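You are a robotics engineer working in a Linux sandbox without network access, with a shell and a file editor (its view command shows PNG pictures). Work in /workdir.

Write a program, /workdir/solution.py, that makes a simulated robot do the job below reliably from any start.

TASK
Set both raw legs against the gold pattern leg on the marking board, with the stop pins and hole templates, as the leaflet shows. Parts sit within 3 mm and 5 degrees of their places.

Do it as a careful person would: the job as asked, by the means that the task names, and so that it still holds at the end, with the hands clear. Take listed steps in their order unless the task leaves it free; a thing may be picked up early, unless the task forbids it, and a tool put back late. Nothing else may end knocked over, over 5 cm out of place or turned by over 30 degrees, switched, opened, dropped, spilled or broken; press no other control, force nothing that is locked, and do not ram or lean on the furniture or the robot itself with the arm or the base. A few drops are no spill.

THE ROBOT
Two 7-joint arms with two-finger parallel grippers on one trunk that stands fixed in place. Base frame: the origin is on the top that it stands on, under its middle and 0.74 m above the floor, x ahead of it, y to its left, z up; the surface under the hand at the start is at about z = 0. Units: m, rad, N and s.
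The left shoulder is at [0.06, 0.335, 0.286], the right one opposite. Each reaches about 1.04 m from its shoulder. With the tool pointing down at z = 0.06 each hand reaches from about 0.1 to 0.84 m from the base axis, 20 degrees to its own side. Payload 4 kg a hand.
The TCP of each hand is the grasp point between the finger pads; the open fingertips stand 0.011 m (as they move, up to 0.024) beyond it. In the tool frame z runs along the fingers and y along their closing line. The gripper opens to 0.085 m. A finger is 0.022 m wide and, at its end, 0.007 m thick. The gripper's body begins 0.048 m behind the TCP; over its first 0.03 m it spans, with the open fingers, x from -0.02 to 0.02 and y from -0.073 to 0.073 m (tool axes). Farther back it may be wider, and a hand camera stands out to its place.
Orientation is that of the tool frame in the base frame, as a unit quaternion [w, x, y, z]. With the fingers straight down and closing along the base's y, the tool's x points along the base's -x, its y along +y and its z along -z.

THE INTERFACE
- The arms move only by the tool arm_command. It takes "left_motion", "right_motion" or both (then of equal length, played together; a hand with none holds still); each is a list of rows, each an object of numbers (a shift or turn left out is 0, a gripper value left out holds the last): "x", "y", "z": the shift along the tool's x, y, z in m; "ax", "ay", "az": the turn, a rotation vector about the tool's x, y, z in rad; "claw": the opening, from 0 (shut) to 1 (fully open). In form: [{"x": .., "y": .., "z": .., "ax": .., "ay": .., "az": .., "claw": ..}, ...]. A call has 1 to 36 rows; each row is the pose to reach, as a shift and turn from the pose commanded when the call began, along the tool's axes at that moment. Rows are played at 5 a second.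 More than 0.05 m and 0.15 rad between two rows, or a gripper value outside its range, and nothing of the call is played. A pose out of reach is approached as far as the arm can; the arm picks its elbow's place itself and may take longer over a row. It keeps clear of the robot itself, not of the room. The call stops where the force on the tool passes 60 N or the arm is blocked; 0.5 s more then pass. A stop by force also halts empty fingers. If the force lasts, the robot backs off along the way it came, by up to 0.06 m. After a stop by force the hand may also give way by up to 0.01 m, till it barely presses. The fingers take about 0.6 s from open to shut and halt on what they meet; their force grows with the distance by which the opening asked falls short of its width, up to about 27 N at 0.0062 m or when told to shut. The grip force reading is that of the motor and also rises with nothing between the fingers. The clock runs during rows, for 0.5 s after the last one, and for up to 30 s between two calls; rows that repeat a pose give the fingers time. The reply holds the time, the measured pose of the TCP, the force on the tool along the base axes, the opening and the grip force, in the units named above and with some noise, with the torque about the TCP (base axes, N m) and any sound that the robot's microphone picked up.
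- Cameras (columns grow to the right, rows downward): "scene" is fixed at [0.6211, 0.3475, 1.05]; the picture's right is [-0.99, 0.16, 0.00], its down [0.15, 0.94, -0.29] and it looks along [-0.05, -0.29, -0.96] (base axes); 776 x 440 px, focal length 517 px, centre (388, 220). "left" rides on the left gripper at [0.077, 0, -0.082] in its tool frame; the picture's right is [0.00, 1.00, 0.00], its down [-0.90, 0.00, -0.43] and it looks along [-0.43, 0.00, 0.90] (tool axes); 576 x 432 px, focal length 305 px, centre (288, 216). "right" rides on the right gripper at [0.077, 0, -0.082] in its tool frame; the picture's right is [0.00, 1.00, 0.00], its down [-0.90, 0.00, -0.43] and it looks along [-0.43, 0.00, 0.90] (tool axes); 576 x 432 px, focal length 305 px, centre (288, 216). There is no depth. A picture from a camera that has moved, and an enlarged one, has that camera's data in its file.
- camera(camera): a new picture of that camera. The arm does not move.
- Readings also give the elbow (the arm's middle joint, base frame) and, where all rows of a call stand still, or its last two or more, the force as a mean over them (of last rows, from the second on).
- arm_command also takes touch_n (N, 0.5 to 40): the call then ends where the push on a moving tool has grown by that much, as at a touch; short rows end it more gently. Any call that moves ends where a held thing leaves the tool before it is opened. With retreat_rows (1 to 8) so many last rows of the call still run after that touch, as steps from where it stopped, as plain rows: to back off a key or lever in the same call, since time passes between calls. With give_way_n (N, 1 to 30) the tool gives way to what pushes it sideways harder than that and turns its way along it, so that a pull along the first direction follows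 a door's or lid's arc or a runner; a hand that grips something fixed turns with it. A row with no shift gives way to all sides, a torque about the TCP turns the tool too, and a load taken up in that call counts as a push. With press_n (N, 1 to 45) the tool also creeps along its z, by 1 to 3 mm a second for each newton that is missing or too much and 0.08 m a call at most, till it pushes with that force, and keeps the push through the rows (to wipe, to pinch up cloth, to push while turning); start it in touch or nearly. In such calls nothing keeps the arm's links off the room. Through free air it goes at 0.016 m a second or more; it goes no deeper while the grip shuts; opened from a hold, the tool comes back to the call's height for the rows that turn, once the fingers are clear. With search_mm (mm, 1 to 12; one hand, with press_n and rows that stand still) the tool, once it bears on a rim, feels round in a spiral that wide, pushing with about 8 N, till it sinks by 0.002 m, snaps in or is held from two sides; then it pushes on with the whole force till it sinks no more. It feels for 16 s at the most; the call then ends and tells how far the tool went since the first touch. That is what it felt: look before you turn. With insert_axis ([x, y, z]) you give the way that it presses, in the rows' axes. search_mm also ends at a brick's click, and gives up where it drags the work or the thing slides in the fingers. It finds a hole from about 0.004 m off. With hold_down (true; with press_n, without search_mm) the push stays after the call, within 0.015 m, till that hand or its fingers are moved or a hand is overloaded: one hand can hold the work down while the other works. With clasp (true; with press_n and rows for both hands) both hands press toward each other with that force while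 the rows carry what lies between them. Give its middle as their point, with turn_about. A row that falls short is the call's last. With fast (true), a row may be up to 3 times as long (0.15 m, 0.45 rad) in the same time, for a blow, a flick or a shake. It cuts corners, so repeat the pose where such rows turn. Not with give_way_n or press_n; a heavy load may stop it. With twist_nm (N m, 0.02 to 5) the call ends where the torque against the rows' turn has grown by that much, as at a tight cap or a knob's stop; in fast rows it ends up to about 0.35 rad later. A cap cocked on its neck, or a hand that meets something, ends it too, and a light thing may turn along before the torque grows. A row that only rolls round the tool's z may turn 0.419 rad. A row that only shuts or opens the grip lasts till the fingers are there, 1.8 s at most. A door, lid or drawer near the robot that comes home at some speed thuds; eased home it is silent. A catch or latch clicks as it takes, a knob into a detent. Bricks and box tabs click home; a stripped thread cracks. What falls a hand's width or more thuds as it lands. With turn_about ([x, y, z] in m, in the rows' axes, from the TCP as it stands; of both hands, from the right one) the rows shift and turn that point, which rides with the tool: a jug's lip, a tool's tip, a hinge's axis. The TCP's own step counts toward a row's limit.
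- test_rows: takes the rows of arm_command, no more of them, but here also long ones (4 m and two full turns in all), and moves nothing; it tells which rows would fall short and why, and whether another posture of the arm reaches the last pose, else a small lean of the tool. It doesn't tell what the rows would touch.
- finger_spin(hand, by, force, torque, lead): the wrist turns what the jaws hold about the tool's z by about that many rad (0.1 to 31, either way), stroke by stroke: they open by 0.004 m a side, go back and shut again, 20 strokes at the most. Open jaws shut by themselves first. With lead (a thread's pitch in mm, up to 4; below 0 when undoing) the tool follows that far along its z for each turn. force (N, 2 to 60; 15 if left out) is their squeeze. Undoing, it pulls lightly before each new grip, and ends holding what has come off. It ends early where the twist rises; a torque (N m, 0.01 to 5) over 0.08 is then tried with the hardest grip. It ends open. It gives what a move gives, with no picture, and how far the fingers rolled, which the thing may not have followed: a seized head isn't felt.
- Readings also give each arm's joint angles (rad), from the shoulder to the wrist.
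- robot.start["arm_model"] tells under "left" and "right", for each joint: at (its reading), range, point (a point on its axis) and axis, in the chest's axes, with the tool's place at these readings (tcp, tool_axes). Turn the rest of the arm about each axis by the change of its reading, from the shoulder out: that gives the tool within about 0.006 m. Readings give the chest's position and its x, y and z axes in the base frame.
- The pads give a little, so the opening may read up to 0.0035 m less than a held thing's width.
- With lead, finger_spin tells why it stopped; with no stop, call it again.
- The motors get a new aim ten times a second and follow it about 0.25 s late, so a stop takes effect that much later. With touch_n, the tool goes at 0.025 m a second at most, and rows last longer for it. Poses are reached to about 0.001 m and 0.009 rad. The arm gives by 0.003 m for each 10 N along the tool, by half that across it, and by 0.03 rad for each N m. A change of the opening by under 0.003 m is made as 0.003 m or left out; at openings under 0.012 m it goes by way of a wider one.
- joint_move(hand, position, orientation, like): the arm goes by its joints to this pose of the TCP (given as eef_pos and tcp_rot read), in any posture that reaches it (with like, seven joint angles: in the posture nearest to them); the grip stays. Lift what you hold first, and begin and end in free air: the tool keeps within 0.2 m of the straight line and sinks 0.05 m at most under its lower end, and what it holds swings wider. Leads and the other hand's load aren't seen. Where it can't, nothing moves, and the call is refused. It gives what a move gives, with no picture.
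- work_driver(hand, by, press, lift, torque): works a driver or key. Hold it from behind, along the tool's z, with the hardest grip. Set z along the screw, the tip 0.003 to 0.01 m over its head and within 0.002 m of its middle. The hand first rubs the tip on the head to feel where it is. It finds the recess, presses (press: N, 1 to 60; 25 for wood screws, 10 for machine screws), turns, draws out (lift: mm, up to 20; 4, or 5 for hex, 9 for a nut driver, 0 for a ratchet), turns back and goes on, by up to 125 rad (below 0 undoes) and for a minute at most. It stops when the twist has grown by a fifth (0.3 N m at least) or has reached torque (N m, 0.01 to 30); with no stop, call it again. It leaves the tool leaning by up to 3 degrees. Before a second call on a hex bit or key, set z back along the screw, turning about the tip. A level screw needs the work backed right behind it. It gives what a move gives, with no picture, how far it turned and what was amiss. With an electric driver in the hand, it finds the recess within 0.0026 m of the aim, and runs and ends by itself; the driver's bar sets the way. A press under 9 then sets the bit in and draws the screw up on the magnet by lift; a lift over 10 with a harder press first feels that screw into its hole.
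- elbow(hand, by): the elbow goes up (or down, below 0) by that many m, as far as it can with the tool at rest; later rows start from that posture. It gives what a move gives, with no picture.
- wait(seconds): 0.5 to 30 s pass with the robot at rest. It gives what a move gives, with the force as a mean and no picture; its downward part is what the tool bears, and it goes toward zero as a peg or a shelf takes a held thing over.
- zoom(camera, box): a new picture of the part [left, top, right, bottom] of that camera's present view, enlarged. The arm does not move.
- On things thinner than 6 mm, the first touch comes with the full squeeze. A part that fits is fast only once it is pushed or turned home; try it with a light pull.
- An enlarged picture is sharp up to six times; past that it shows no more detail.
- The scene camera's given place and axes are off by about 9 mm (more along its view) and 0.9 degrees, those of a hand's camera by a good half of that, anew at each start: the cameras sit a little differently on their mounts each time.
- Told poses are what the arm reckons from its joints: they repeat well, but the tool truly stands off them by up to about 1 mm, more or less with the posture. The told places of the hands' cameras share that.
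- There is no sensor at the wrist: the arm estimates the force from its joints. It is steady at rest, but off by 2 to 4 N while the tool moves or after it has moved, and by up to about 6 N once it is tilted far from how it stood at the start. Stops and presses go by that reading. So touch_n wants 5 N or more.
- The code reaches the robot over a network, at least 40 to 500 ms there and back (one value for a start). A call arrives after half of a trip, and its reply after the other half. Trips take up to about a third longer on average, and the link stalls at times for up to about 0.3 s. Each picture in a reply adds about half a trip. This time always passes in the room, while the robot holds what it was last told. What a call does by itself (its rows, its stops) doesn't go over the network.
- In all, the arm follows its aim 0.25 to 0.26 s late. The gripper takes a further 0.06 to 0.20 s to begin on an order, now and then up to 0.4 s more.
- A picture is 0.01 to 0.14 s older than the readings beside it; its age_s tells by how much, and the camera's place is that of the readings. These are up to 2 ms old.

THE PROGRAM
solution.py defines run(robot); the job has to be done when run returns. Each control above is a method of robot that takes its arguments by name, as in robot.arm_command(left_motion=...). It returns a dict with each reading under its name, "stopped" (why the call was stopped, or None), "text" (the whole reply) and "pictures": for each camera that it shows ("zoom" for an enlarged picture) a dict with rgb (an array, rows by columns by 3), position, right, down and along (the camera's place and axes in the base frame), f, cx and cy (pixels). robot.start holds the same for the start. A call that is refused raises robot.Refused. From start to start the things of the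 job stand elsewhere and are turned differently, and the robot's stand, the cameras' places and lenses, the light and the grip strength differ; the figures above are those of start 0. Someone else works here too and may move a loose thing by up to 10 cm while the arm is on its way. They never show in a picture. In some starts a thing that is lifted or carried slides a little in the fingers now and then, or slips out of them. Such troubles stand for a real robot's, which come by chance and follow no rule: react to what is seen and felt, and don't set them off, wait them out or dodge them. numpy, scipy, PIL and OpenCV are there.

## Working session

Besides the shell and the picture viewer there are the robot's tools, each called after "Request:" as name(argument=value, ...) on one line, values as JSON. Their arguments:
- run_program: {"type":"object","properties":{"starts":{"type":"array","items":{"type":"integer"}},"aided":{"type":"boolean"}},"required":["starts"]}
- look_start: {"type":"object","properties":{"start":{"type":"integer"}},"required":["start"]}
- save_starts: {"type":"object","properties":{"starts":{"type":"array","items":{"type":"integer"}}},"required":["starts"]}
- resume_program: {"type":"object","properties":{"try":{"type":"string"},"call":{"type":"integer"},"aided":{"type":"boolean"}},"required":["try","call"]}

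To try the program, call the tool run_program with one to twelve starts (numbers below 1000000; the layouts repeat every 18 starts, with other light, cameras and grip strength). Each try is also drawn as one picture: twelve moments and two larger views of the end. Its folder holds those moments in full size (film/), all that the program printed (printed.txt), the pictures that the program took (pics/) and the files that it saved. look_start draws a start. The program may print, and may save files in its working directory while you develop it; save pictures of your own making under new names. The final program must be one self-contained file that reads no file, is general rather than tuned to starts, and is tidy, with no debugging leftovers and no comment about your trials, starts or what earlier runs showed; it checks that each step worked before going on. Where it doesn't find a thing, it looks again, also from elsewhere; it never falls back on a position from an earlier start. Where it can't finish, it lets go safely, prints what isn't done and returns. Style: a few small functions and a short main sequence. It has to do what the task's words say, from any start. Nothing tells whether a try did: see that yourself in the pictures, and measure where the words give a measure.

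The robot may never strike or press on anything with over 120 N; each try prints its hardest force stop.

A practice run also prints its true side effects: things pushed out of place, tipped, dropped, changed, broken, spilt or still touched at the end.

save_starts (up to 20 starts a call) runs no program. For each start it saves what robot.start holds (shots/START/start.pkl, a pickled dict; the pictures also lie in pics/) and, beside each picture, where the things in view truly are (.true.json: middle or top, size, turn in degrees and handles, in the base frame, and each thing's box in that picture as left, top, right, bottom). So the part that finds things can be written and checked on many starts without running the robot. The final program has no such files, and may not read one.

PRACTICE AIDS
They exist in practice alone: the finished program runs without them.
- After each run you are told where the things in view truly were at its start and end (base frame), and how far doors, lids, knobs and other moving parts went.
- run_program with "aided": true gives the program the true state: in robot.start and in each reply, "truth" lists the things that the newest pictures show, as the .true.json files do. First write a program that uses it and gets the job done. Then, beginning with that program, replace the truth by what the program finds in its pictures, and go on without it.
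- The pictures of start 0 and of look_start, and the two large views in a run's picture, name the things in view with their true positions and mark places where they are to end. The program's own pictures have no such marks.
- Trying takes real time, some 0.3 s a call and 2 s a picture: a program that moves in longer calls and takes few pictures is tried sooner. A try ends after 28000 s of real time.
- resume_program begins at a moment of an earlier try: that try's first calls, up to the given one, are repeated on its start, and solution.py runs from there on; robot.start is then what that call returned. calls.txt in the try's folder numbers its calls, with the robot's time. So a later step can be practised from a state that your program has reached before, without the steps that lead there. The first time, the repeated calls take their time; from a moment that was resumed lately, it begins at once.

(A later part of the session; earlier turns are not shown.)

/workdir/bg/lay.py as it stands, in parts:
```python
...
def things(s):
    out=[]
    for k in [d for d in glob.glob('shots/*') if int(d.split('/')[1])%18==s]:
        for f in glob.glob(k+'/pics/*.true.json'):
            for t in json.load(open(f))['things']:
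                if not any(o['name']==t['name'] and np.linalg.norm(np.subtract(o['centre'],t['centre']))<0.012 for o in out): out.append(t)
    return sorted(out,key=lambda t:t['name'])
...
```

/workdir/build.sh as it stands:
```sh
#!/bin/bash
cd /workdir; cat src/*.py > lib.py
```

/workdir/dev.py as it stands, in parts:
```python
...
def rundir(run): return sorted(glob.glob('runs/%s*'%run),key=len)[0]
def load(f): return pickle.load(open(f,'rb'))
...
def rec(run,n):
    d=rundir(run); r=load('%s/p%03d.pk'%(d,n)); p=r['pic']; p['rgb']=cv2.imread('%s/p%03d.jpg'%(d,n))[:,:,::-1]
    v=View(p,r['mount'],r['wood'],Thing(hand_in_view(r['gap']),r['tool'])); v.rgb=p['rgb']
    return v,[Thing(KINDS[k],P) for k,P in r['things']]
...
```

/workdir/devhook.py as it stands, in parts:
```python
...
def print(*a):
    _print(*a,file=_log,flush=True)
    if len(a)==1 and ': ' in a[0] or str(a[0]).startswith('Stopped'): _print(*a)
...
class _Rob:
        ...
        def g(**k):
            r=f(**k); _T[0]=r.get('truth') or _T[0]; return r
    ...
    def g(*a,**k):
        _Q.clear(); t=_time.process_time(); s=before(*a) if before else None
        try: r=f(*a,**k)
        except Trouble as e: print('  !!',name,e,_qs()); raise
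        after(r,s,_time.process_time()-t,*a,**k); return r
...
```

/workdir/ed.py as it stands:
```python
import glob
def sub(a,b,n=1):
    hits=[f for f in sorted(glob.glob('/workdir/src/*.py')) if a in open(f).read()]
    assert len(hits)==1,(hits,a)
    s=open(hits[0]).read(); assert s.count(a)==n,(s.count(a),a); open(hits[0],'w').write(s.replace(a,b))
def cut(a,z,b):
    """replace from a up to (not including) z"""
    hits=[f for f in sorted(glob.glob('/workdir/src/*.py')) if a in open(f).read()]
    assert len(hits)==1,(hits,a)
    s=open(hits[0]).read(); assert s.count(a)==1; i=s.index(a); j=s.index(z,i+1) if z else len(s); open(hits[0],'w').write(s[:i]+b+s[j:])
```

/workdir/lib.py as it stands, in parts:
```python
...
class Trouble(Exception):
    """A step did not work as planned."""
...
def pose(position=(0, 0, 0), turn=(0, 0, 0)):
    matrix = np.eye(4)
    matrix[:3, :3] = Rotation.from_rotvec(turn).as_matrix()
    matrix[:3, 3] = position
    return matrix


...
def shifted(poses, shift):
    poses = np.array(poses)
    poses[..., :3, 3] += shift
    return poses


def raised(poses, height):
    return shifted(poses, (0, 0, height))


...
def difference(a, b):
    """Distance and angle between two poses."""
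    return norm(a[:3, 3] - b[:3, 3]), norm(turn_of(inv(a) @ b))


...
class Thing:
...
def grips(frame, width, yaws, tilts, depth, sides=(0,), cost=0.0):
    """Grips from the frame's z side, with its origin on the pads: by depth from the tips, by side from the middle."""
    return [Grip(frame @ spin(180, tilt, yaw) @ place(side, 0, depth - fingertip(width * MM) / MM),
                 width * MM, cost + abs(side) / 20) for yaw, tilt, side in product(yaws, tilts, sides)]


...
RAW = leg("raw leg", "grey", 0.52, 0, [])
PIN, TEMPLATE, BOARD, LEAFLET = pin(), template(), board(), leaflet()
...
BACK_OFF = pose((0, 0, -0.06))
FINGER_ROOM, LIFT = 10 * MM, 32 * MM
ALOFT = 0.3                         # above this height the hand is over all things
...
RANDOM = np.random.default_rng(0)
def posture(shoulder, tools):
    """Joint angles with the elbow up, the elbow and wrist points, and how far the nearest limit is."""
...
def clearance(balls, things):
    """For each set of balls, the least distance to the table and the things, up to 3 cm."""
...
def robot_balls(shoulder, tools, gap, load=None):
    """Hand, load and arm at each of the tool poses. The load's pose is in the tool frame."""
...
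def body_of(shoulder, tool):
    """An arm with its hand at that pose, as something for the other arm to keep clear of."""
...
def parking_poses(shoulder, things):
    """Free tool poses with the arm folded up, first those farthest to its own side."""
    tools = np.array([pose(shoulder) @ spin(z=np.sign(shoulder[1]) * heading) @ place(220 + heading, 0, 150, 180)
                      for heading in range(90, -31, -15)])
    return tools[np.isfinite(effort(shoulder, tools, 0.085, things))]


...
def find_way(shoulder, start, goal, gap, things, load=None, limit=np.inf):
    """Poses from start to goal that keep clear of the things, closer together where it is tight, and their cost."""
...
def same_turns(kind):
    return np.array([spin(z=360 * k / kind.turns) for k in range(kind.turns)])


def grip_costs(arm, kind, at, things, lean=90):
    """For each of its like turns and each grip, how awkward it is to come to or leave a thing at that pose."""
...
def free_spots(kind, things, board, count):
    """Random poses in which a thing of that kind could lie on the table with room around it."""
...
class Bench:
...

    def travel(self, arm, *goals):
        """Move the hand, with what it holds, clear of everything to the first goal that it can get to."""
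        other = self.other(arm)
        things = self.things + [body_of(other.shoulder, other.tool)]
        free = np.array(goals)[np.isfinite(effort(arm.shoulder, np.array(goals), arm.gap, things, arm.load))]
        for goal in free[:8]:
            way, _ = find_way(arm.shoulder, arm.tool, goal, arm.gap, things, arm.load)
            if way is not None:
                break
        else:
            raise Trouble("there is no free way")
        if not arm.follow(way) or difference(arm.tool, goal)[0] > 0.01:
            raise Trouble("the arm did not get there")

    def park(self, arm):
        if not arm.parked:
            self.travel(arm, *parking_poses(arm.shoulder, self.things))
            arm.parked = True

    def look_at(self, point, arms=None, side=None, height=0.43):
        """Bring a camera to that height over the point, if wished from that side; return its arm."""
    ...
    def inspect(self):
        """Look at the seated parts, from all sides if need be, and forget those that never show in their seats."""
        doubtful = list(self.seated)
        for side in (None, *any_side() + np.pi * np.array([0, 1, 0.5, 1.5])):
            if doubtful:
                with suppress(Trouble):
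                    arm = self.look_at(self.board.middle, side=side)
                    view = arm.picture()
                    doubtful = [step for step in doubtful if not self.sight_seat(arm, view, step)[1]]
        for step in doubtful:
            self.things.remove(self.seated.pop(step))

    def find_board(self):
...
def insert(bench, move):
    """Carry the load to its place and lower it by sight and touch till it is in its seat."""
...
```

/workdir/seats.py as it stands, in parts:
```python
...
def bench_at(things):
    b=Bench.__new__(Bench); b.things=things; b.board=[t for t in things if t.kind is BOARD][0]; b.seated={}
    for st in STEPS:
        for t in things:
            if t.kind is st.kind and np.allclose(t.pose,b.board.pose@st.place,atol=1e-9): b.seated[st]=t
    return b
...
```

View /workdir/v/a.png

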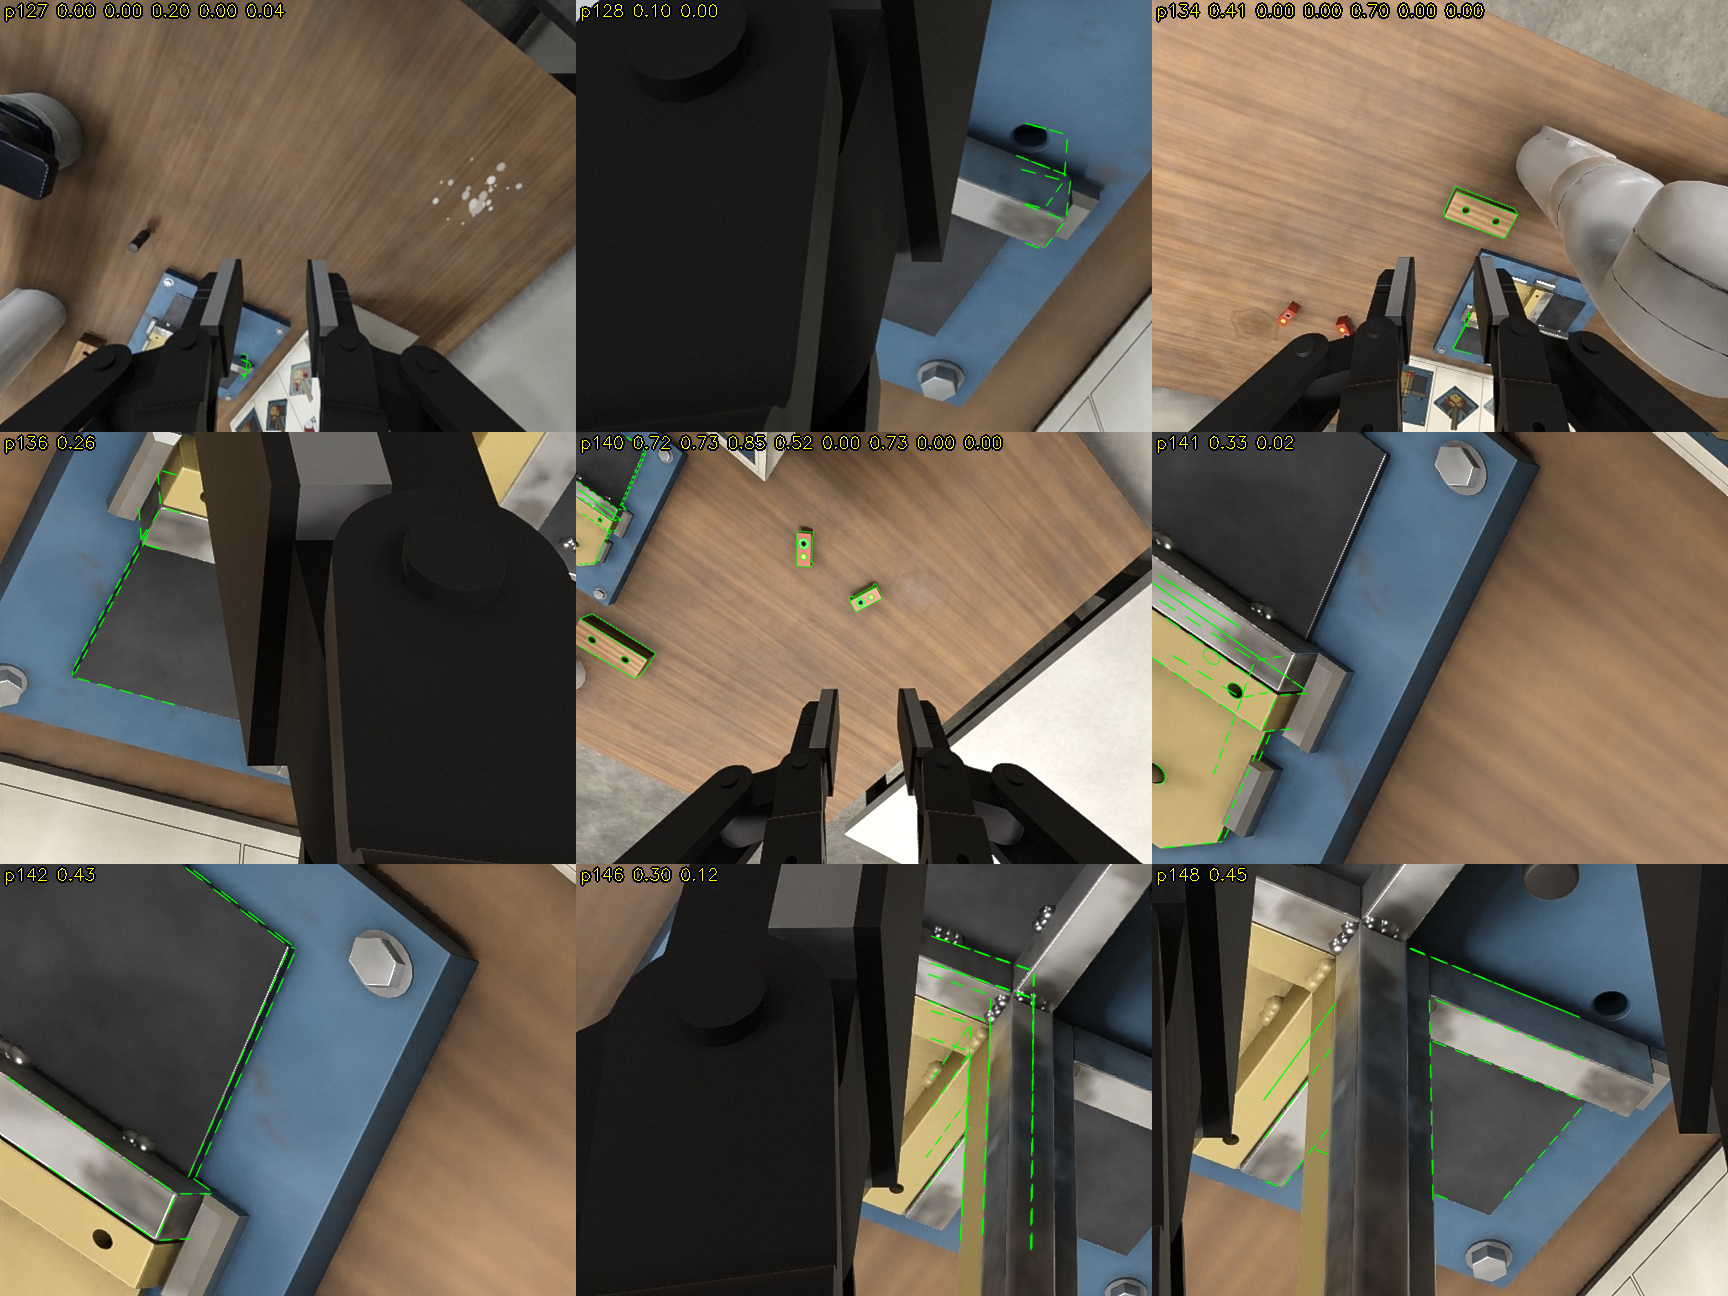

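```bash
cd /workdir && cat src/30_planning.py; grep -n -A12 "p126:0.70" runs/033_start105/log.txt | cut -c1-170 | head -16; grep -c "no free way" runs/0{28,29,32,33}_*/log.txt | grep -v ":0"
```

```text
# ---------------------------------------------------------------- reach and free room

UPPER_ARM, FOREARM, WRIST_TO_TCP = 0.4208, 0.3145, 0.3095
ARM_WEIGHTS, SHOULDER_TORQUE = (17.2, 20.6, 10.6), 34.0     # N as if at the elbow, the wrist and the TCP; N m
CAMERA = pose((0.077, 0, -0.082)) @ spin(y=-25.5) @ spin(z=90)
BACK_OFF = pose((0, 0, -0.06))
FINGER_ROOM, LIFT = 10 * MM, 32 * MM
ALOFT = 0.3                         # above this height the hand is over all things
LINKS = np.array([link for link in product((-1, 0, 1), repeat=4) if 0 < norm(link) < 2])
RANDOM = np.random.default_rng(0)


def posture(shoulder, tools):
    """Joint angles with the elbow up, the elbow and wrist points, and how far the nearest limit is."""
    wrist = tools[:, :3, 3] - WRIST_TO_TCP * tools[:, :3, 2]
    x, y, z = (wrist - shoulder).T
    out, span, heading = np.hypot(x, y), np.sqrt(x * x + y * y + z * z), np.arctan2(y, x)
    bend = np.arccos(np.clip((span**2 - UPPER_ARM**2 - FOREARM**2) / (2 * UPPER_ARM * FOREARM), -1, 1))
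    lean = np.arctan2(out, z) - np.arctan2(FOREARM * np.sin(bend), UPPER_ARM + FOREARM * np.cos(bend))
    elbow = shoulder + UPPER_ARM * np.c_[np.sin(lean) * x / out, np.sin(lean) * y / out, np.cos(lean)]
    side, ahead = np.c_[-y, x, 0 * z] / out[:, None], unit(wrist - elbow)
    hand = np.stack([np.cross(side, ahead), side, ahead], axis=1) @ tools[:, :3, :3]
    twist, nod = np.arctan2(hand[:, 1, 2], hand[:, 0, 2]), np.arccos(hand[:, 2, 2].clip(-1, 1))
    roll = np.arctan2(-hand[:, 2, 1], hand[:, 2, 0])
    palm_to_shoulders = norm((abs(tools[:, :3, 3] - 0.095 * tools[:, :3, 2]) - abs(shoulder))[:, :2], axis=1)
    slack = np.min([2.48 - bend, bend - 0.3, 1.95 - nod, nod - 0.2, 1.8 - abs(twist), 2.75 - abs(roll),
                    2.4 - abs(heading), 5 * (out - 0.15), 20 * (palm_to_shoulders - 0.115)], axis=0)
    return np.c_[heading, lean, 0 * lean, bend, twist, nod, roll], elbow, wrist, slack


def strain(shoulder, tools, weight):
    """The share of the shoulder's strength that it takes to hold up the arm and that weight at each tool pose."""
    _, elbow, wrist, _ = posture(shoulder, tools)
    levers = np.array([elbow, wrist, tools[:, :3, 3]]) - shoulder
    return norm(levers.T[:2] @ np.add(ARM_WEIGHTS, (0, 0, weight)), axis=0) / SHOULDER_TORQUE


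def filled(x, y, z, radius):
    """Balls (x, y, z, radius) that fill a box given in mm."""
    axes = [np.linspace(a + radius, b - radius, int(np.ceil((b - a - 2 * radius) / (1.6 * radius))) + 1)
            for a, b in (x, y, z)]
    return box(*axes) @ np.eye(3, 4) * MM + (0, 0, 0, radius * MM)


@cache
def hand_balls(gap):
    """The hand in its tool frame, as balls; all but the fingers with room to spare."""
    y, tip = gap / 2 / MM, fingertip(gap) / MM
    finger = np.vstack([filled((-11, 11), (y, y + 7), (tip - 38, tip), 3.5),
                        filled((-11, 11), (y, y + 10), (tip - 24, tip - 8), 5),
                        filled((-11, 11), (y, y + 14), (tip - 44, tip - 18), 7),
                        filled((-14, 14), (y + 2, y + 34), (tip - 66, tip - 36), 14),
                        filled((-20, 20), (25, 77), (-100, -38), 20)])
    body = [filled((-28, 28), (-45, 45), (-110, -46), 28), filled((-46, 46), (-46, 46), (-265, -85), 46),
            filled((-54, 54), (-54, 54), (-364, -230), 54), filled((30, 92), (-54, 54), (-188, -130), 29),
            filled((55, 105), (-25, 25), (-135, -73), 25)]
    return np.vstack([finger, finger * (1, -1, 1, 1), *body])


@cache
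def hand_in_view(gap):
    """What the hand hides from its own camera."""
    y, tip = gap / 2 / MM - 1.5, fingertip(gap) / MM
    finger = np.vstack([box((-14, 14), (y, y + 17), [tip + 3]), box((-18, 18), (y, y + 44), [tip - 36]),
                        box((-24, 24), (max(y - 25, 5), 85), [-65])])
    return Kind("hand", Shape([finger, finger * (1, -1, 1), box((-28, 28), (-50, 50), (-70, -46))], bit=1000))


def clearance(balls, things):
    """For each set of balls, the least distance to the table and the things, up to 3 cm."""
    flat = balls.reshape(-1, 4)
    x, y, z, radii = np.float32(flat.T).copy()
    room, reach = np.minimum(z - radii, 0.03), radii + 0.03
    lows, highs = np.array([x, y, z]) - reach, np.array([x, y, z]) + reach
    for thing in things:
        corners = np.float32(apply(thing.pose, thing.kind.shape.corners))[..., None]
        near = np.flatnonzero(((lows < corners.max(0)) & (highs > corners.min(0))).all(0))
        if len(near):
            distance = thing.kind.shape.distance(apply(inv(thing.pose), flat[near, :3])) - radii[near]
            room[near] = np.minimum(room[near], distance)
    return room.reshape(balls.shape[:-1]).min(-1)


def robot_balls(shoulder, tools, gap, load=None):
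    """Hand, load and arm at each of the tool poses. The load's pose is in the tool frame."""
    balls = hand_balls(round(gap, 3))
    if load:
        balls = np.vstack([balls, load.skin @ np.eye(3, 4)])
    _, elbow, wrist, _ = posture(shoulder, tools)
    share = np.linspace(0, 1, 6)[:, None, None]
    links = np.vstack([elbow + share * (wrist - elbow), elbow + 0.45 * share * (shoulder - elbow)]).swapaxes(0, 1)
    sway = 0.03 * (tools[:, 2, 3:] < ALOFT) * np.r_[0 * balls[:, 3], np.linspace(1, 0, 6), np.linspace(1, 0.5, 6)]
    radii = np.r_[balls[:, 3], np.linspace(0.09, 0.06, 6), np.linspace(0.09, 0.07, 6)] + sway
    return np.dstack([np.concatenate([apply(tools, balls[:, :3]), links], axis=1), radii])


def body_of(shoulder, tool):
    """An arm with its hand at that pose, as something for the other arm to keep clear of."""
    _, elbow, wrist, _ = posture(shoulder, tool[None])
    ball = 0.053 * unit(box(*[(-1, 0, 1)] * 3))
    links = [np.vstack([a + ball, b + ball]) for a, b in pairwise([shoulder, elbow, wrist])]
    hand = apply(tool, box((-0.05, 0.1), (-0.075, 0.075), (-0.36, 0.025)))
    return Thing(Kind("arm", Shape([piece / MM for piece in links + [hand]], bit=1000)), np.eye(4))


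def parking_poses(shoulder, things):
    """Free tool poses with the arm folded up, first those farthest to its own side."""
    tools = np.array([pose(shoulder) @ spin(z=np.sign(shoulder[1]) * heading) @ place(220 + heading, 0, 150, 180)
                      for heading in range(90, -31, -15)])
    return tools[np.isfinite(effort(shoulder, tools, 0.085, things))]


def effort(shoulder, tools, gap, things, load=None):
    """How awkward each tool pose is: infinite if it is out of reach or touches something."""
    slack = posture(shoulder, tools)[3]
    room = np.zeros(len(tools))
    if (slack > 0).any():
        room[slack > 0] = clearance(robot_balls(shoulder, tools[slack > 0], gap, load), things)
    return np.where(room > 1 * MM, 0.006 / (room + 1e-9) + (0.5 - slack).clip(0), np.inf)


def lattice(shoulder, start, goal):
    """Tool poses by four whole numbers: swing about the shoulder, reach, height and turn. The start is at zero.

    Returns the function that gives the poses, and the numbers of the goal."""
    x, y, z = (np.array([start[:3, 3], goal[:3, 3]]) - shoulder).T
    first, last = np.c_[np.arctan2(y, x), np.hypot(x, y), z, (0, 1)]
    turn = turn_of(pose(turn=(0, 0, first[0] - last[0])) @ goal @ inv(start))

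    def poses(changes, rounds):
        heading, out, up, share = (first + changes).T
        swing = Rotation.from_rotvec(np.outer(changes[:, 0] + 2 * np.pi * rounds * share, (0, 0, 1)))
        tools = np.tile(start, (len(changes), 1, 1))
        tools[:, :3, :3] = (swing * Rotation.from_rotvec(np.outer(share, turn))).as_matrix() @ start[:3, :3]
        tools[:, :3, 3] = shoulder + np.c_[out * np.cos(heading), out * np.sin(heading), up]
        return tools

    roll = posture(shoulder, poses(np.linspace(0 * first, last - first, 40), 0))[0][:, 6]
    rounds = round((np.unwrap(roll)[-1] - roll[-1]) / (2 * np.pi))
    mesh = np.array([0.05, 0.022, 0.025, 0.22 / max(norm(turn + (0, 0, 2 * np.pi * rounds)), 0.22)])
    end = ((last - first) / mesh).round().astype(int)
    end[3] = max(end[3], 1)

    def nodes(numbers):
        share = np.where(end != 0, numbers / np.where(end, end, 1), numbers[:, 3:] / end[3]).clip(0, 1)
        return poses(numbers * mesh + share * (last - first - end * mesh), rounds)

    return nodes, end


def carrying(shoulder, tools, load, things):
    """How bad a fall of the load would be from each tool pose; infinite where the arm cannot hold it up."""
    height = apply(tools, load.skin)[..., 2].min(1)
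    ground = apply(tools, load.middle) * (1, 1, 0) @ np.eye(3, 4) + (0, 0, 0.06, 0.03)
    harm = 15 * height + 30 * (0.03 - clearance(ground, things))
    return np.where(strain(shoulder, tools, load.kind.weight) < 1, harm, np.inf)


def cheapest_path(tolls, toll_of, first, last, limit):
    """The cheapest chain of cells of the array from first to last, by A* search. Unknown tolls are asked for."""
    def cells(indices):
        return np.transpose(np.unravel_index(indices, tolls.shape))

    flat, links = tolls.reshape(-1), LINKS @ tolls.strides // tolls.itemsize
    start, goal = np.ravel_multi_index(np.transpose([first, last]), tolls.shape)
    spent, before, front = np.full(flat.size, np.inf), np.zeros(flat.size, int), np.array([start])
    spent[start] = asked = 0
    while len(front) and asked < 50000:
        ahead = norm(cells(front) - last, axis=1)
        outlook = spent[front] + 2.2 * ahead
        if outlook.min() >= min(spent[goal], limit):
            break
        now, front = np.split(front[outlook.argsort()], [2 + len(front) // 30])
        near = now[:, None] + links
        fresh = np.unique(near[np.isnan(flat[near])])
        flat[fresh], asked = toll_of(cells(fresh)) if len(fresh) else 0, asked + len(fresh)
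        costs = spent[now, None] + flat[near] * norm(LINKS, axis=1)
        better = np.argwhere(costs < spent[near])
        better = tuple(better[np.argsort(-costs[tuple(better.T)])].T)
        spent[near[better]], before[near[better]] = costs[better], now[better[0]]
        front = np.union1d(front, near[better])
    path = [goal]
    while path[0] != start and np.isfinite(spent[goal]):
        path.insert(0, before[path[0]])
    return cells(path), spent[goal]


def find_way(shoulder, start, goal, gap, things, load=None, limit=np.inf):
    """Poses from start to goal that keep clear of the things, closer together where it is tight, and their cost."""
    if load:                        # a fallen leg may reach under the leaflet
        skin = load.moved(start).skin @ np.eye(3, 4)
        things = [thing for thing in things if thing.kind is not LEAFLET or clearance(skin, [thing]) > 0]
    nodes, end = lattice(shoulder, start, goal)
    origin = (12, 12, 2, 1) - np.minimum(end, 0)
    tolls = np.pad(np.full(abs(end) + (23, 23, 13, 1), np.nan), 1, constant_values=np.inf)

    def toll_of(cells):
        tools = nodes(cells - origin)
        costs = effort(shoulder, tools, gap, things, load)
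        return 0.3 + costs + 5 * costs**2 + (carrying(shoulder, tools, load, things) if load else 0)

    cramped, blocked = np.isinf(effort(shoulder, np.array([start, goal]), gap, things, load))
    for _ in range(0 if blocked else 12):
        path, cost = cheapest_path(tolls, toll_of, origin, origin + end, limit)
        if np.isinf(cost):
            break
        stretches = [between(a, b, 0.008, 0.04) for a, b in pairwise(nodes(path - origin))]
        costs = [effort(shoulder, stretch, gap, things, load) for stretch in stretches]
        bad = [k for k in range(int(cramped), len(costs)) if np.isinf(costs[k]).any()]
        if not bad:
            way = np.vstack(stretches)
            return way[(np.hstack(costs) > 0.6) | (np.arange(len(way))[::-1] % 3 == 0)], cost
        tolls[tuple(path[max(bad[0], 1)])] = np.inf
    return None, np.inf


def lift_off(shoulder, tool, gap, things, load):
    """The tool pose at which the load can be lifted: this one, or one to which it can be drawn over the table."""
    inward = unit((shoulder - tool[:3, 3]) * (1, 1, 0))
    for distance, heading in product(np.arange(0, 0.25, 0.02), (0, 20, -20, 40, -40, 60, -60)):
        goal = shifted(tool, apply(spin(z=heading), distance * inward)[0])
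        way = raised(between(tool, goal, 0.01, 1), 4 * MM)
        if (strain(shoulder, raised(goal[None], LIFT), load.kind.weight) < 0.99
                and (not distance or np.isfinite(effort(shoulder, way, gap, things, load)).all())):
            return goal
    raise Trouble(f"the {load.kind.name} stands too far out")


@dataclass
class Move:
    """One way to take a thing and set it down at a goal."""
    arm: "Arm"
    thing: Thing
    grip: Grip                      # in the frame of the thing as it lies
    goal: np.ndarray
    cost: float
    step: Step = None               # the step whose place the goal is, if any

    @property
    def tool(self):
        return self.thing.pose @ self.grip.pose


def same_turns(kind):
    return np.array([spin(z=360 * k / kind.turns) for k in range(kind.turns)])


def grip_costs(arm, kind, at, things, lean=90):
    """For each of its like turns and each grip, how awkward it is to come to or leave a thing at that pose."""
    tools = at @ same_turns(kind)[:, None] @ np.array([grip.pose for grip in kind.grips])
    widths, down = np.array([grip.width for grip in kind.grips]), -tools[..., 2, 2]
    slant = abs(tools[..., 2, 1])
    lever = norm((apply(tools, (0, 0, 0.012)) - apply(at, kind.shape.balance))[..., 0, :2], axis=-1)
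    costs = np.where((slant < 0.4) & (down > np.cos(np.radians(lean))) & (lever < 0.08),
                     3 * (1 - down) + 4 * slant + (lever / 0.03)**3, np.inf)
    costs += 60 * (strain(arm.shoulder, tools.reshape(-1, 4, 4), kind.weight).reshape(costs.shape) - 0.96).clip(0)
    costs += sum(3 * np.exp(-(((tools - tried) * (2, 2, 2, 15))**2).sum((2, 3))) for tried in arm.tried)
    things = things + [arm.neighbour]
    with_it = things + [Thing(kind, at)]
    for width in set(widths):
        for step, lift, gap, around in [(np.eye(4), 0, width + FINGER_ROOM, with_it), (np.eye(4), 0, width, things),
                                        (np.eye(4), LIFT, width, things), (BACK_OFF, 0, width + FINGER_ROOM, with_it)]:
            left = (widths == width) & np.isfinite(costs)
            if left.any():
                costs[left] += effort(arm.shoulder, raised(tools[left] @ step, lift), gap, around) / 2
    return costs


def free_spots(kind, things, board, count):
    """Random poses in which a thing of that kind could lie on the table with room around it."""
    found = []
    while len(found) < count:
        rest = kind.rests[max(RANDOM.integers(-1, len(kind.rests)), 0)]
        position = RANDOM.uniform((-0.3, -0.42, 0), (0.16, 0.42, 0))
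        spot = board.pose @ pose(position) @ spin(z=RANDOM.uniform(0, 360)) @ rest
        if clearance(apply(spot, kind.shape.skin) * (1, 1, 0) @ np.eye(3, 4) + (0, 0, 0.05, 0.02), things) > 0.025:
            found.append(spot)
    return found


def moves(arms, thing, goal, things, spots):
    """The easiest moves of the thing to the goal; or, with spots, to one of those from which it can get there."""
    kind, turns, places = thing.kind, same_turns(thing.kind), np.array([goal, *spots])
    own = np.array([grip.cost for grip in kind.grips])
    taking = np.array([grip_costs(arm, kind, thing.pose, things) for arm in arms]) + own
    if np.isinf(taking).all():
        return
    setting = np.array([[grip_costs(arm, kind, at, things, 90 if count else kind.lean) for arm in arms]
                        for count, at in enumerate(places)])
    easiest, onward = setting.min(2), np.r_[0, np.full(len(spots), np.inf)]
    for _ in range(3 if spots else 0):
        onward[1:] = 10 + (easiest[1:] + own + (easiest + onward[:, None, None]).min(0)).min((1, 2))
    onward += [4 * difference(thing.pose, at)[0] + 10 * difference(at, goal)[0] for at in places]
    onward[0] += np.inf if spots else 0
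    goals = places[:, None, None] @ turns @ inv(turns)[:, None]
    turning = 0.2 * norm(turn_of((inv(thing.pose) @ goals).reshape(-1, 4, 4)), axis=1).reshape(goals.shape[:3])
    total = taking[:, :, None] + setting[:, :, None] + (turning + onward[:, None, None])[:, None, ..., None]
    while np.isfinite(total.min()):
        at, arm, taken, put, grip = best = np.unravel_index(total.argmin(), total.shape)
        yield Move(arms[arm], thing, replace(kind.grips[grip], pose=turns[taken] @ kind.grips[grip].pose),
                   goals[at, taken, put], total[best])
        total[at, arm] += 0.3
        total[at, arm, :, :, grip] += 0.5
        total[best] = np.inf
207:    sight load [0.3 0.4 2.2] mm [-1.8  0.5 -0. ] deg to go [ -0.2  -0.7 -34.4] mm [ 1.8 -0.4  0.2] deg p126:0.70 [TRUE err [1. 1. 1.] y-54 t0]
208-      #402 [179.4 -55.9  55.9] F [3.9, 3.0, -0.4] gap 15.6 
209-      #403 [180.3 -56.   49.6] F [4.7, 3.5, 1.4] gap 15.6 STOP stopped in row 8 (left hand): the force on the tool changed by as much as was asked; the commanded pose
210-      #404 [179.4 -56.   49.4] F [4.7, 3.5, 0.7] gap 26.0 
211-  !! travel there is no free way 
212-  !! travel there is no free way 
213-  !! travel there is no free way 
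214-  !! travel there is no free way 
215-  !! travel there is no free way 
216-  !! travel there is no free way 
217-  !! travel there is no free way 
218-  !! travel there is no free way 
219-  !! travel there is no free way 
runs/028_start36/log.txt:2
runs/032_start90/log.txt:2
runs/033_start105/log.txt:30
```

```bash
cd /workdir && grep -n -B3 -A3 "no free way" runs/028_start36/log.txt runs/032_start90/log.txt | cut -c1-190 | head -24; sed -n 1,30p seats.py; cat > stuck.py <<'EOF'
from seats import *
run='033_start105'; v,th=rec(run,126); P=load(rundir(run)+'/p126.pk')
tool=P['tool'].copy(); tool[:3,3]=(.1794,-.056,.0494); part=Thing(PIN,tool@inv(P['tool'])@P['load'][0][1]); tool=tool@BACK_OFF
sh=np.array([0.06,0.335,0.286]); other=np.array([0.06,-0.335,0.286])
nb=body_of(other,parking_poses(other,th)[0])
print([t.kind.name for t in th]); print(tool.round(3)); j,e,w,s=posture(sh,tool[None]); print(j.round(2),e.round(3),w.round(3),s)
B=robot_balls(sh,tool[None],0.026)
for t in th+[part,nb]: print(t.kind.name,clearance(B,[t]).round(4))
for dz in (0.01,.025,.05,.1,.15,.2,.25):
    T=raised(tool,dz)[None]; j,e,w,s=posture(sh,T); print(dz,j.round(2),s.round(2),[(t.kind.name,clearance(robot_balls(sh,T,0.026),[t]).round(3)[0]) for t in th+[nb] if clearance(robot_balls(sh,T,0.026),[t])<0.02])
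EOF
OMP_NUM_THREADS=1 python3 stuck.py
```

```text
runs/028_start36/log.txt-83-CHOOSE gold pattern leg direct left gold pattern leg [ 347.1 -118.7   88.9] yaw 76.0 tilt 0.0 cost 3.7 tilt 0/0 w16 cpu 0.1
runs/028_start36/log.txt-84-  travel right [ 380. -330.  436.] tilt 0 elbow 5 j [0.1 0.  0.1 1.4 0.  1.7 0. ] t 320.4 call 168 cpu 0.1
runs/028_start36/log.txt-85-      #169 [ 60.  650.5 435.9] F [-0.1, -0.1, -0.1] gap 26.0 
runs/028_start36/log.txt:86:  !! travel there is no free way 
runs/028_start36/log.txt:87:Trying again: there is no free way
runs/028_start36/log.txt-88-  travel left [361. -98. 321.] tilt 30 elbow 7 j [ 1.2  0.5 -0.   1.3  0.5  1.4 -1.7] t 339.7 call 177 cpu 0.2
runs/028_start36/log.txt-89-    locate ok hole template [367.8 285.4  11. ] yaw 70.5 tilt 0.0 [ 2.4 -3.1 -0. ] mm [ 0.   0.  -0.8] deg p66:0.81 [TRUE err [-0. -4. -0.] y71 t0]
runs/028_start36/log.txt-90-    locate ok stop pin [443.1 148.4  28. ] yaw -173.0 tilt 0.0 [ 3.   2.7 -0. ] mm [-0.   0.   2.1] deg p66:0.83 [TRUE err [-1. -3. -0.] y-88 t0]
--
runs/032_start90/log.txt-74-    locate ok raw leg [804.9 -60.8  88.9] yaw 177.9 tilt 0.0 [-1.3 -3.5 -0. ] mm [ 0.  -0.  -0.9] deg p61:0.82 [TRUE err [-0. -2. -0.] y178 t0]
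runs/032_start90/log.txt-75-CHOOSE left raw leg detour to raw leg [726.9 242.4  88.9] yaw -96.7 tilt 0.0 left raw leg [804.9 -60.8  88.9] yaw 177.9 tilt 0.0 cost 29.9 tilt 45/45 w16 cpu 1.4
runs/032_start90/log.txt-76-      #183 [662.8 -34.8 320. ] F [-1.3, 2.1, 2.4] gap 25.5 
runs/032_start90/log.txt:77:  !! travel there is no free way 
runs/032_start90/log.txt:78:Trying again: there is no free way
runs/032_start90/log.txt-79-  travel left [662. -39. 321.] tilt 30 elbow 5 j [ 0.7  0.7  0.   1.   0.4  1.1 -0.8] t 341.7 call 184 cpu 0.0
runs/032_start90/log.txt-80-    locate ok raw leg [804.8 -60.7  88.9] yaw 177.8 tilt 0.0 [-0.2  0.  -0. ] mm [ 0.  -0.  -0.1] deg p62:0.80 [TRUE err [-0. -2. -0.] y178 t0]
runs/032_start90/log.txt-81-CHOOSE left raw leg detour to raw leg [680.  279.7  88.9] yaw -118.7 tilt 0.0 left raw leg [804.8 -60.7  88.9] yaw 177.8 tilt 0.0 cost 30.0 tilt 45/45 w16 cpu 0.6
from dev import *
import re,os,sys
def events(runs):
    for d in runs:
        run=os.path.basename(d)
        for l in open(d+'/log.txt'):
            m=re.match(r'SEAT (.*) (YES|NO) .* p(\d+):[\d.]+ p(\d+):[\d.]+',l)
            if m: yield run,m[1],m[2]=='YES',int(m[3]),int(m[4])
def truth_of(run,n,part):
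    T=load('%s/p%03d.pk'%(rundir(run),n))['truth'] or []
    c=[t for t in T if t['name']==part.kind.name and 'centre' in t]
    if not c: return None
    t=min(c,key=lambda t:norm(t['centre']-part.middle)); e=(np.array(t['centre'])-part.middle)*1000
    yaw=np.degrees(np.arctan2(part.pose[1,0],part.pose[0,0])); dy=(t['yaw']-yaw+180)%360-180 if part.kind is not PIN else 0
    return e,dy,t['tilt']
def bench_at(things):
    b=Bench.__new__(Bench); b.things=things; b.board=[t for t in things if t.kind is BOARD][0]; b.seated={}
    for st in STEPS:
        for t in things:
            if t.kind is st.kind and np.allclose(t.pose,b.board.pose@st.place,atol=1e-9): b.seated[st]=t
    return b
if __name__=='__main__':
    runs=sorted(glob.glob('runs/02[67]_*'))[int(sys.argv[1])::2]; out=[]
    for run,name,yes,n0,n1 in events(runs):
        v0,th=rec(run,n0); v1,th=rec(run,n1); b=bench_at(th); st=[s for s in STEPS if s.name==name][0]
        part,known=b.place_of(st),b.seated.get(st); views=[v0,v1]; things=b.besides(known)
        tr=truth_of(run,n1,part)
        drift=b.drift(views,part,known); exp=part.moved(drift)
        share=len(v1.outline(exp,things))/len(st.kind.shape.outline(apply(inv(exp.pose),v1.eye)[0]))
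        f1=refine(views,exp,things,ASKEW,3*MM); q1=quality(v1,f1,things,0)
["robot's stand", 'marking board', 'wall', 'leaflet', 'hole template', 'hole template', 'pin block', 'gold pattern leg', 'raw leg', 'raw leg', 'stop pin']
[[-0.1   -0.93  -0.353  0.201]
 [-0.239  0.367 -0.899 -0.002]
 [ 0.966 -0.005 -0.259  0.065]
 [ 0.     0.     0.     1.   ]]
[[-0.23  1.23  0.    2.37 -1.56  1.27 -2.66]] [[0.446 0.244 0.427]] [[0.31  0.276 0.145]] [0.091]
robot's stand [0.03]
marking board [0.03]
wall [0.03]
leaflet [0.03]
hole template [0.03]
hole template [0.03]
pin block [0.03]
gold pattern leg [0.03]
raw leg [0.03]
raw leg [0.03]
stop pin [0.03]
stop pin [0.03]
arm [0.03]
0.01 [[-0.23  1.2   0.    2.39 -1.56  1.27 -2.68]] [0.07] []
0.025 [[-0.23  1.15  0.    2.41 -1.55  1.27 -2.7 ]] [0.05] []
0.05 [[-0.23  1.07  0.    2.44 -1.53  1.28 -2.76]] [-0.01] []
0.1 [[-0.23  0.89  0.    2.48 -1.49  1.28 -2.91]] [-0.16] []
0.15 [[-0.23  0.69  0.    2.49 -1.44  1.3  -3.1 ]] [-0.35] []
0.2 [[-0.23  0.5   0.    2.47 -1.38  1.34  2.97]] [-0.22] []
0.25 [[-0.23  0.32  0.    2.42 -1.34  1.38  2.74]] [0.01] []
```

```bash
cd /workdir && cat > stuck2.py <<'EOF'
"""how often is the empty hand stuck after a set-down or a pick at a random spot?"""
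from seats import *
import lib
class A:
    def __init__(s,y,th):
        s.shoulder=np.array([0.06,y,0.286]); s.tried=[]; s.load=None; s.gap=0.026; s.parked=True; s.tool=parking_poses(s.shoulder,th)[0]; s.n=0
    def follow(s,way,**k): s.tool=way[-1]; s.n+=1; return True
def scene(run):
    d=rundir(run); ns=sorted(int(f[-6:-3]) for f in glob.glob(d+'/p???.pk')); v,th=rec(run,ns[int(len(ns)*0.6)]); b=bench_at(th)
    b.arms=[A(.335,th),A(-.335,th)]
    for one,other in (b.arms,b.arms[::-1]): one.neighbour=body_of(other.shoulder,other.tool)
    return b
def trial(b,k,tool,gap,part):
    for a in b.arms: a.tool=parking_poses(a.shoulder,b.things)[0]; a.parked=True; a.n=0
    arm=b.arms[k]; arm.tool=tool; arm.gap=gap; arm.parked=False; b.things.append(part); t=time.process_time()
    try: b.look_at(part.middle*(1,1,0),[arm]); r=True
    except Trouble: r=False
    b.things.remove(part); return r,arm.n,time.process_time()-t
if __name__=='__main__':
    rng=np.random.default_rng(int(sys.argv[1])); lib.RANDOM=rng; out=[]; t0=time.time()
    for run in ['033_start%d'%n for n in range(102,114)][int(sys.argv[1])::2]:
        b=scene(run)
        for kind in (PIN,TEMPLATE,RAW):
            for spot in free_spots(kind,b.things,b.board,14):
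                k=rng.integers(2); c=grip_costs(b.arms[k],kind,spot,b.things); ok=np.argwhere(np.isfinite(c))
                if not len(ok): continue
                i,j=ok[rng.integers(len(ok))]; g=kind.grips[j]; tool=spot@same_turns(kind)[i]@g.pose@BACK_OFF; part=Thing(kind,spot)
                r=trial(b,k,tool,g.width+FINGER_ROOM,part); out.append((run,k,tool,g.width+FINGER_ROOM,kind.name,spot,r))
        if time.time()-t0>450: break
    pickle.dump(out,open('stuck_%s.pk'%sys.argv[1],'wb'))
    print(len(out),'stuck',sum(not o[-1][0] for o in out),'max t',max(o[-1][2] for o in out))
EOF
(OMP_NUM_THREADS=1 python3 stuck2.py 0 & OMP_NUM_THREADS=1 python3 stuck2.py 1; wait)
```

```text
238 stuck 0 max t 0.2545583299999996
224 stuck 1 max t 1.3714584800000011
```

```bash
cd /workdir && cat > /tmp/e7.py <<'EOF'
import sys; sys.path.insert(0,'/workdir')
from ed import *
sub('''def effort(shoulder, tools, gap, things, load=None):''','''def easier_poses(shoulder, tool):
    """Tool poses near this one, first those that are higher up and farther from the limits of the arm."""
    tools = shifted([tool @ pose(turn=turn) for turn in RANDOM.normal(0, 0.4, (200, 3))],
                    RANDOM.normal(0, 0.05, (200, 3)))
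    return tools[np.argsort(-posture(shoulder, tools)[3] - 3 * np.minimum(tools[:, 2, 3], ALOFT))]


def effort(shoulder, tools, gap, things, load=None):''')
cut('''    def travel(self, arm, *goals):''','''    def park(self, arm):''','''    def try_travel(self, arm, goals):
        """Move the hand, with its load, to the first goal that has a free way; tell whether one had."""
        other = self.other(arm)
        things = self.things + [body_of(other.shoulder, other.tool)]
        for goal in goals[np.isfinite(effort(arm.shoulder, goals, arm.gap, things, arm.load))][:8]:
            way, _ = find_way(arm.shoulder, arm.tool, goal, arm.gap, things, arm.load)
            if way is not None:
                if not arm.follow(way) or difference(arm.tool, goal)[0] > 0.01:
                    raise Trouble("the arm did not get there")
                return True
        return False

    def travel(self, arm, *goals):
        """Move the hand to one of the goals. An empty hand that finds no way sets out again from an easier pose."""
        for _ in range(3):
            if self.try_travel(arm, np.array(goals)):
                return
            if arm.load or not self.try_travel(arm, easier_poses(arm.shoulder, arm.tool)):
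                break
        raise Trouble("there is no free way")

''')
sub('''        doubtful = list(self.seated)
''','''        doubtful, view = list(self.seated), None
''')
sub('''        for step in doubtful:
            self.things.remove(self.seated.pop(step))
''','''        if doubtful and not view:
            raise Trouble("no camera gets over the board")
        for step in doubtful:
            self.things.remove(self.seated.pop(step))
''')
EOF
cat > stuck3.py <<'EOF'
from stuck2 import *
rng=np.random.default_rng(10+int(sys.argv[1])); lib.RANDOM=rng; out=[]; t0=time.time()
orig=lib.easier_poses
def both(b,k,tool,gap,part):
    lib.easier_poses=lambda s,t: shifted(t[None],(0,0,-5)); r0=trial(b,k,tool,gap,part); lib.easier_poses=orig
    return r0,(trial(b,k,tool,gap,part) if not r0[0] else r0)
if sys.argv[1]=='0':
    run='033_start105'; b=scene(run); P=load(rundir(run)+'/p126.pk')
    tool=P['tool'].copy(); tool[:3,3]=(.1794,-.056,.0494); part=Thing(PIN,tool@inv(P['tool'])@P['load'][0][1]); tool=tool@BACK_OFF
    for _ in range(6): print('real',both(b,0,tool,.026,part))
n=0
while time.time()-t0<480:
  for run in ['033_start%d'%n for n in range(102,114)][int(sys.argv[1])::2]:
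    b=scene(run)
    for kind in (PIN,TEMPLATE,RAW):
        for spot in free_spots(kind,b.things,b.board,6):
            k=rng.integers(2); c=grip_costs(b.arms[k],kind,spot,b.things); ok=np.argwhere(np.isfinite(c))
            if not len(ok): continue
            T=np.array([spot@same_turns(kind)[i]@kind.grips[j].pose@BACK_OFF for i,j in ok]); sl=posture(b.arms[k].shoulder,T)[3]
            for m in rng.permutation(np.flatnonzero((sl<0.15)&(T[:,2,2]>-.6)))[:3]:
                r=both(b,k,T[m],kind.grips[ok[m][1]].width+FINGER_ROOM,Thing(kind,spot)); n+=1
                if not r[0][0]: print(run,kind.name,T[m][:3,3].round(2),r,flush=True)
    if time.time()-t0>480: break
print(n,'cases')
EOF
python3 /tmp/e7.py && ./build.sh && (OMP_NUM_THREADS=1 python3 stuck3.py 0 > f0.txt 2>&1 & OMP_NUM_THREADS=1 python3 stuck3.py 1 > f1.txt 2>&1; wait); cut -c1-130 f0.txt | head -24; tail -1 f0.txt; cat f0.txt f1.txt | grep -c "False"; cat f0.txt f1.txt | grep "False.*False" | cut -c1-140; tail -1 f1.txt
```

```text
real ((False, 0, 1.0048043889999998), (True, 2, 3.4527401400000004))
real ((False, 0, 0.9173201390000001), (True, 3, 3.5956816189999996))
real ((False, 0, 0.9168388099999998), (True, 2, 1.8038645090000003))
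real ((False, 0, 0.8816194999999993), (True, 2, 1.741939180000001))
real ((False, 0, 0.8916040889999994), (False, 0, 1.8232163700000008))
real ((False, 0, 0.9251571500000004), (False, 0, 1.7967781790000004))
033_start104 stop pin [0.17 0.01 0.05] ((False, 0, 0.8465690590000001), (False, 0, 1.7256925999999986))
033_start104 stop pin [0.17 0.01 0.06] ((False, 0, 0.8261500999999996), (True, 2, 2.2583032290000027))
033_start112 stop pin [0.34 0.17 0.03] ((False, 0, 0.9792702899999988), (True, 2, 1.219175609000004))
033_start112 stop pin [0.34 0.17 0.05] ((False, 0, 0.8108258200000051), (True, 2, 1.50775754))
033_start112 stop pin [0.38 0.33 0.03] ((False, 0, 0.9154852590000004), (True, 2, 2.989479119000002))
033_start106 stop pin [0.27 0.28 0.03] ((False, 0, 0.781085510000004), (True, 2, 0.9821364800000012))
033_start106 stop pin [0.27 0.28 0.04] ((False, 0, 0.7998197499999975), (True, 2, 1.320563189000005))
033_start108 stop pin [0.29 0.04 0.07] ((False, 0, 0.9192969200000007), (True, 3, 4.004242989000005))
033_start108 stop pin [0.29 0.04 0.06] ((False, 0, 0.9713400389999975), (True, 2, 1.5962649199999959))
033_start112 stop pin [ 0.2  -0.53  0.05] ((False, 0, 0.6357224500000029), (True, 2, 2.8672687390000036))
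033_start112 stop pin [0.31 0.24 0.03] ((False, 0, 1.2300683200000009), (True, 2, 1.5558688090000032))
033_start102 stop pin [0.3  0.29 0.04] ((False, 0, 1.178913339999994), (True, 2, 3.82392926899999))
033_start102 stop pin [0.3  0.29 0.04] ((False, 0, 1.195489999000003), (True, 2, 1.6941900400000094))
033_start102 stop pin [0.3  0.29 0.03] ((False, 0, 1.1531174590000006), (True, 2, 1.4952738599999975))
033_start104 stop pin [0.17 0.1  0.03] ((False, 0, 0.9906349789999922), (True, 2, 1.4257666599999936))
033_start106 stop pin [0.33 0.16 0.03] ((False, 0, 1.1129586799999913), (True, 2, 2.75970322900001))
033_start106 stop pin [0.33 0.16 0.06] ((False, 0, 0.9101913800000005), (False, 0, 1.8198314790000012))
033_start106 stop pin [0.33 0.16 0.07] ((False, 0, 0.8419381400000105), (False, 0, 1.5768760200000003))
1710 cases
205
real ((False, 0, 0.8916040889999994), (False, 0, 1.8232163700000008))
real ((False, 0, 0.9251571500000004), (False, 0, 1.7967781790000004))
033_start104 stop pin [0.17 0.01 0.05] ((False, 0, 0.8465690590000001), (False, 0, 1.7256925999999986))
033_start106 stop pin [0.33 0.16 0.06] ((False, 0, 0.9101913800000005), (False, 0, 1.8198314790000012))
033_start106 stop pin [0.33 0.16 0.07] ((False, 0, 0.8419381400000105), (False, 0, 1.5768760200000003))
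033_start110 stop pin [0.3  0.17 0.03] ((False, 0, 1.1687666790000009), (False, 3, 3.881983328999979))
033_start102 stop pin [0.39 0.27 0.04] ((False, 0, 1.1501886090000255), (False, 3, 5.8397754789999965))
033_start104 stop pin [0.4  0.32 0.03] ((False, 0, 1.0572224400000039), (False, 3, 4.967782478999993))
033_start110 stop pin [0.4  0.14 0.03] ((False, 0, 1.212241419999998), (False, 0, 2.2926612789999865))
033_start104 stop pin [ 0.4  -0.46  0.07] ((False, 0, 0.8429690799999889), (False, 0, 1.6589051489999918))
033_start112 stop pin [0.3  0.12 0.04] ((False, 0, 1.0695230400000355), (False, 0, 1.9245694100000037))
033_start112 stop pin [0.3  0.12 0.05] ((False, 0, 0.8979854190000083), (False, 0, 1.6879466899999898))
033_start112 stop pin [0.3  0.12 0.06] ((False, 0, 0.8837017199999764), (False, 0, 1.6882955190000075))
033_start102 stop pin [0.29 0.43 0.04] ((False, 0, 0.8156016590000377), (False, 3, 4.933322049000026))
033_start106 stop pin [0.42 0.28 0.06] ((False, 0, 0.8237081290000106), (False, 0, 1.4580668600000308))
033_start112 stop pin [ 0.35 -0.52  0.04] ((False, 0, 1.0074282499999754), (False, 0, 1.9512288990000002))
033_start104 stop pin [ 0.38 -0.38  0.06] ((False, 0, 1.0387517099999855), (False, 0, 1.7073278600000208))
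033_start112 stop pin [0.38 0.21 0.04] ((False, 0, 1.112280539999972), (False, 0, 2.1648620290000054))
033_start109 stop pin [0.18 0.02 0.07] ((False, 0, 0.8247630100000052), (False, 0, 1.4309027990000018))
033_start111 stop pin [ 0.4  -0.41  0.04] ((False, 0, 1.2237428399999999), (False, 0, 2.301743498999997))
033_start105 stop pin [ 0.25 -0.05  0.05] ((False, 0, 0.9333672199999796), (False, 0, 1.870007600000008))
033_start107 stop pin [0.39 0.24 0.07] ((False, 0, 0.8446966900000064), (False, 0, 1.6556288600000073))
033_start105 stop pin [ 0.27 -0.07  0.07] ((False, 0, 0.9438595999999961), (False, 0, 1.8911632490000159))
033_start111 stop pin [ 0.38 -0.38  0.06] ((False, 0, 0.7591379200000006), (False, 0, 1.4428061800000194))
033_start105 stop pin [ 0.17 -0.57  0.04] ((False, 0, 0.6550639200000035), (False, 3, 4.873500129000007))
033_start109 stop pin [ 0.37 -0.35  0.06] ((False, 0, 1.1756292090000215), (False, 0, 1.7996206600000164))
033_start107 hole template [0.42 0.28 0.03] ((False, 0, 0.9718451889999642), (False, 0, 1.9130089000000225))
033_start105 stop pin [0.28 0.11 0.07] ((False, 0, 0.8043767400000092), (False, 0, 1.4859700800000155))
033_start105 stop pin [0.16 0.02 0.07] ((False, 0, 0.8132119690000081), (False, 0, 1.5520944900000018))
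033_start105 stop pin [ 0.31 -0.11  0.06] ((False, 0, 0.85431588900002), (False, 0, 1.8510850999999775))
033_start107 stop pin [0.37 0.21 0.03] ((False, 0, 1.029271499999993), (False, 0, 1.908671938999987))
1826 cases
```

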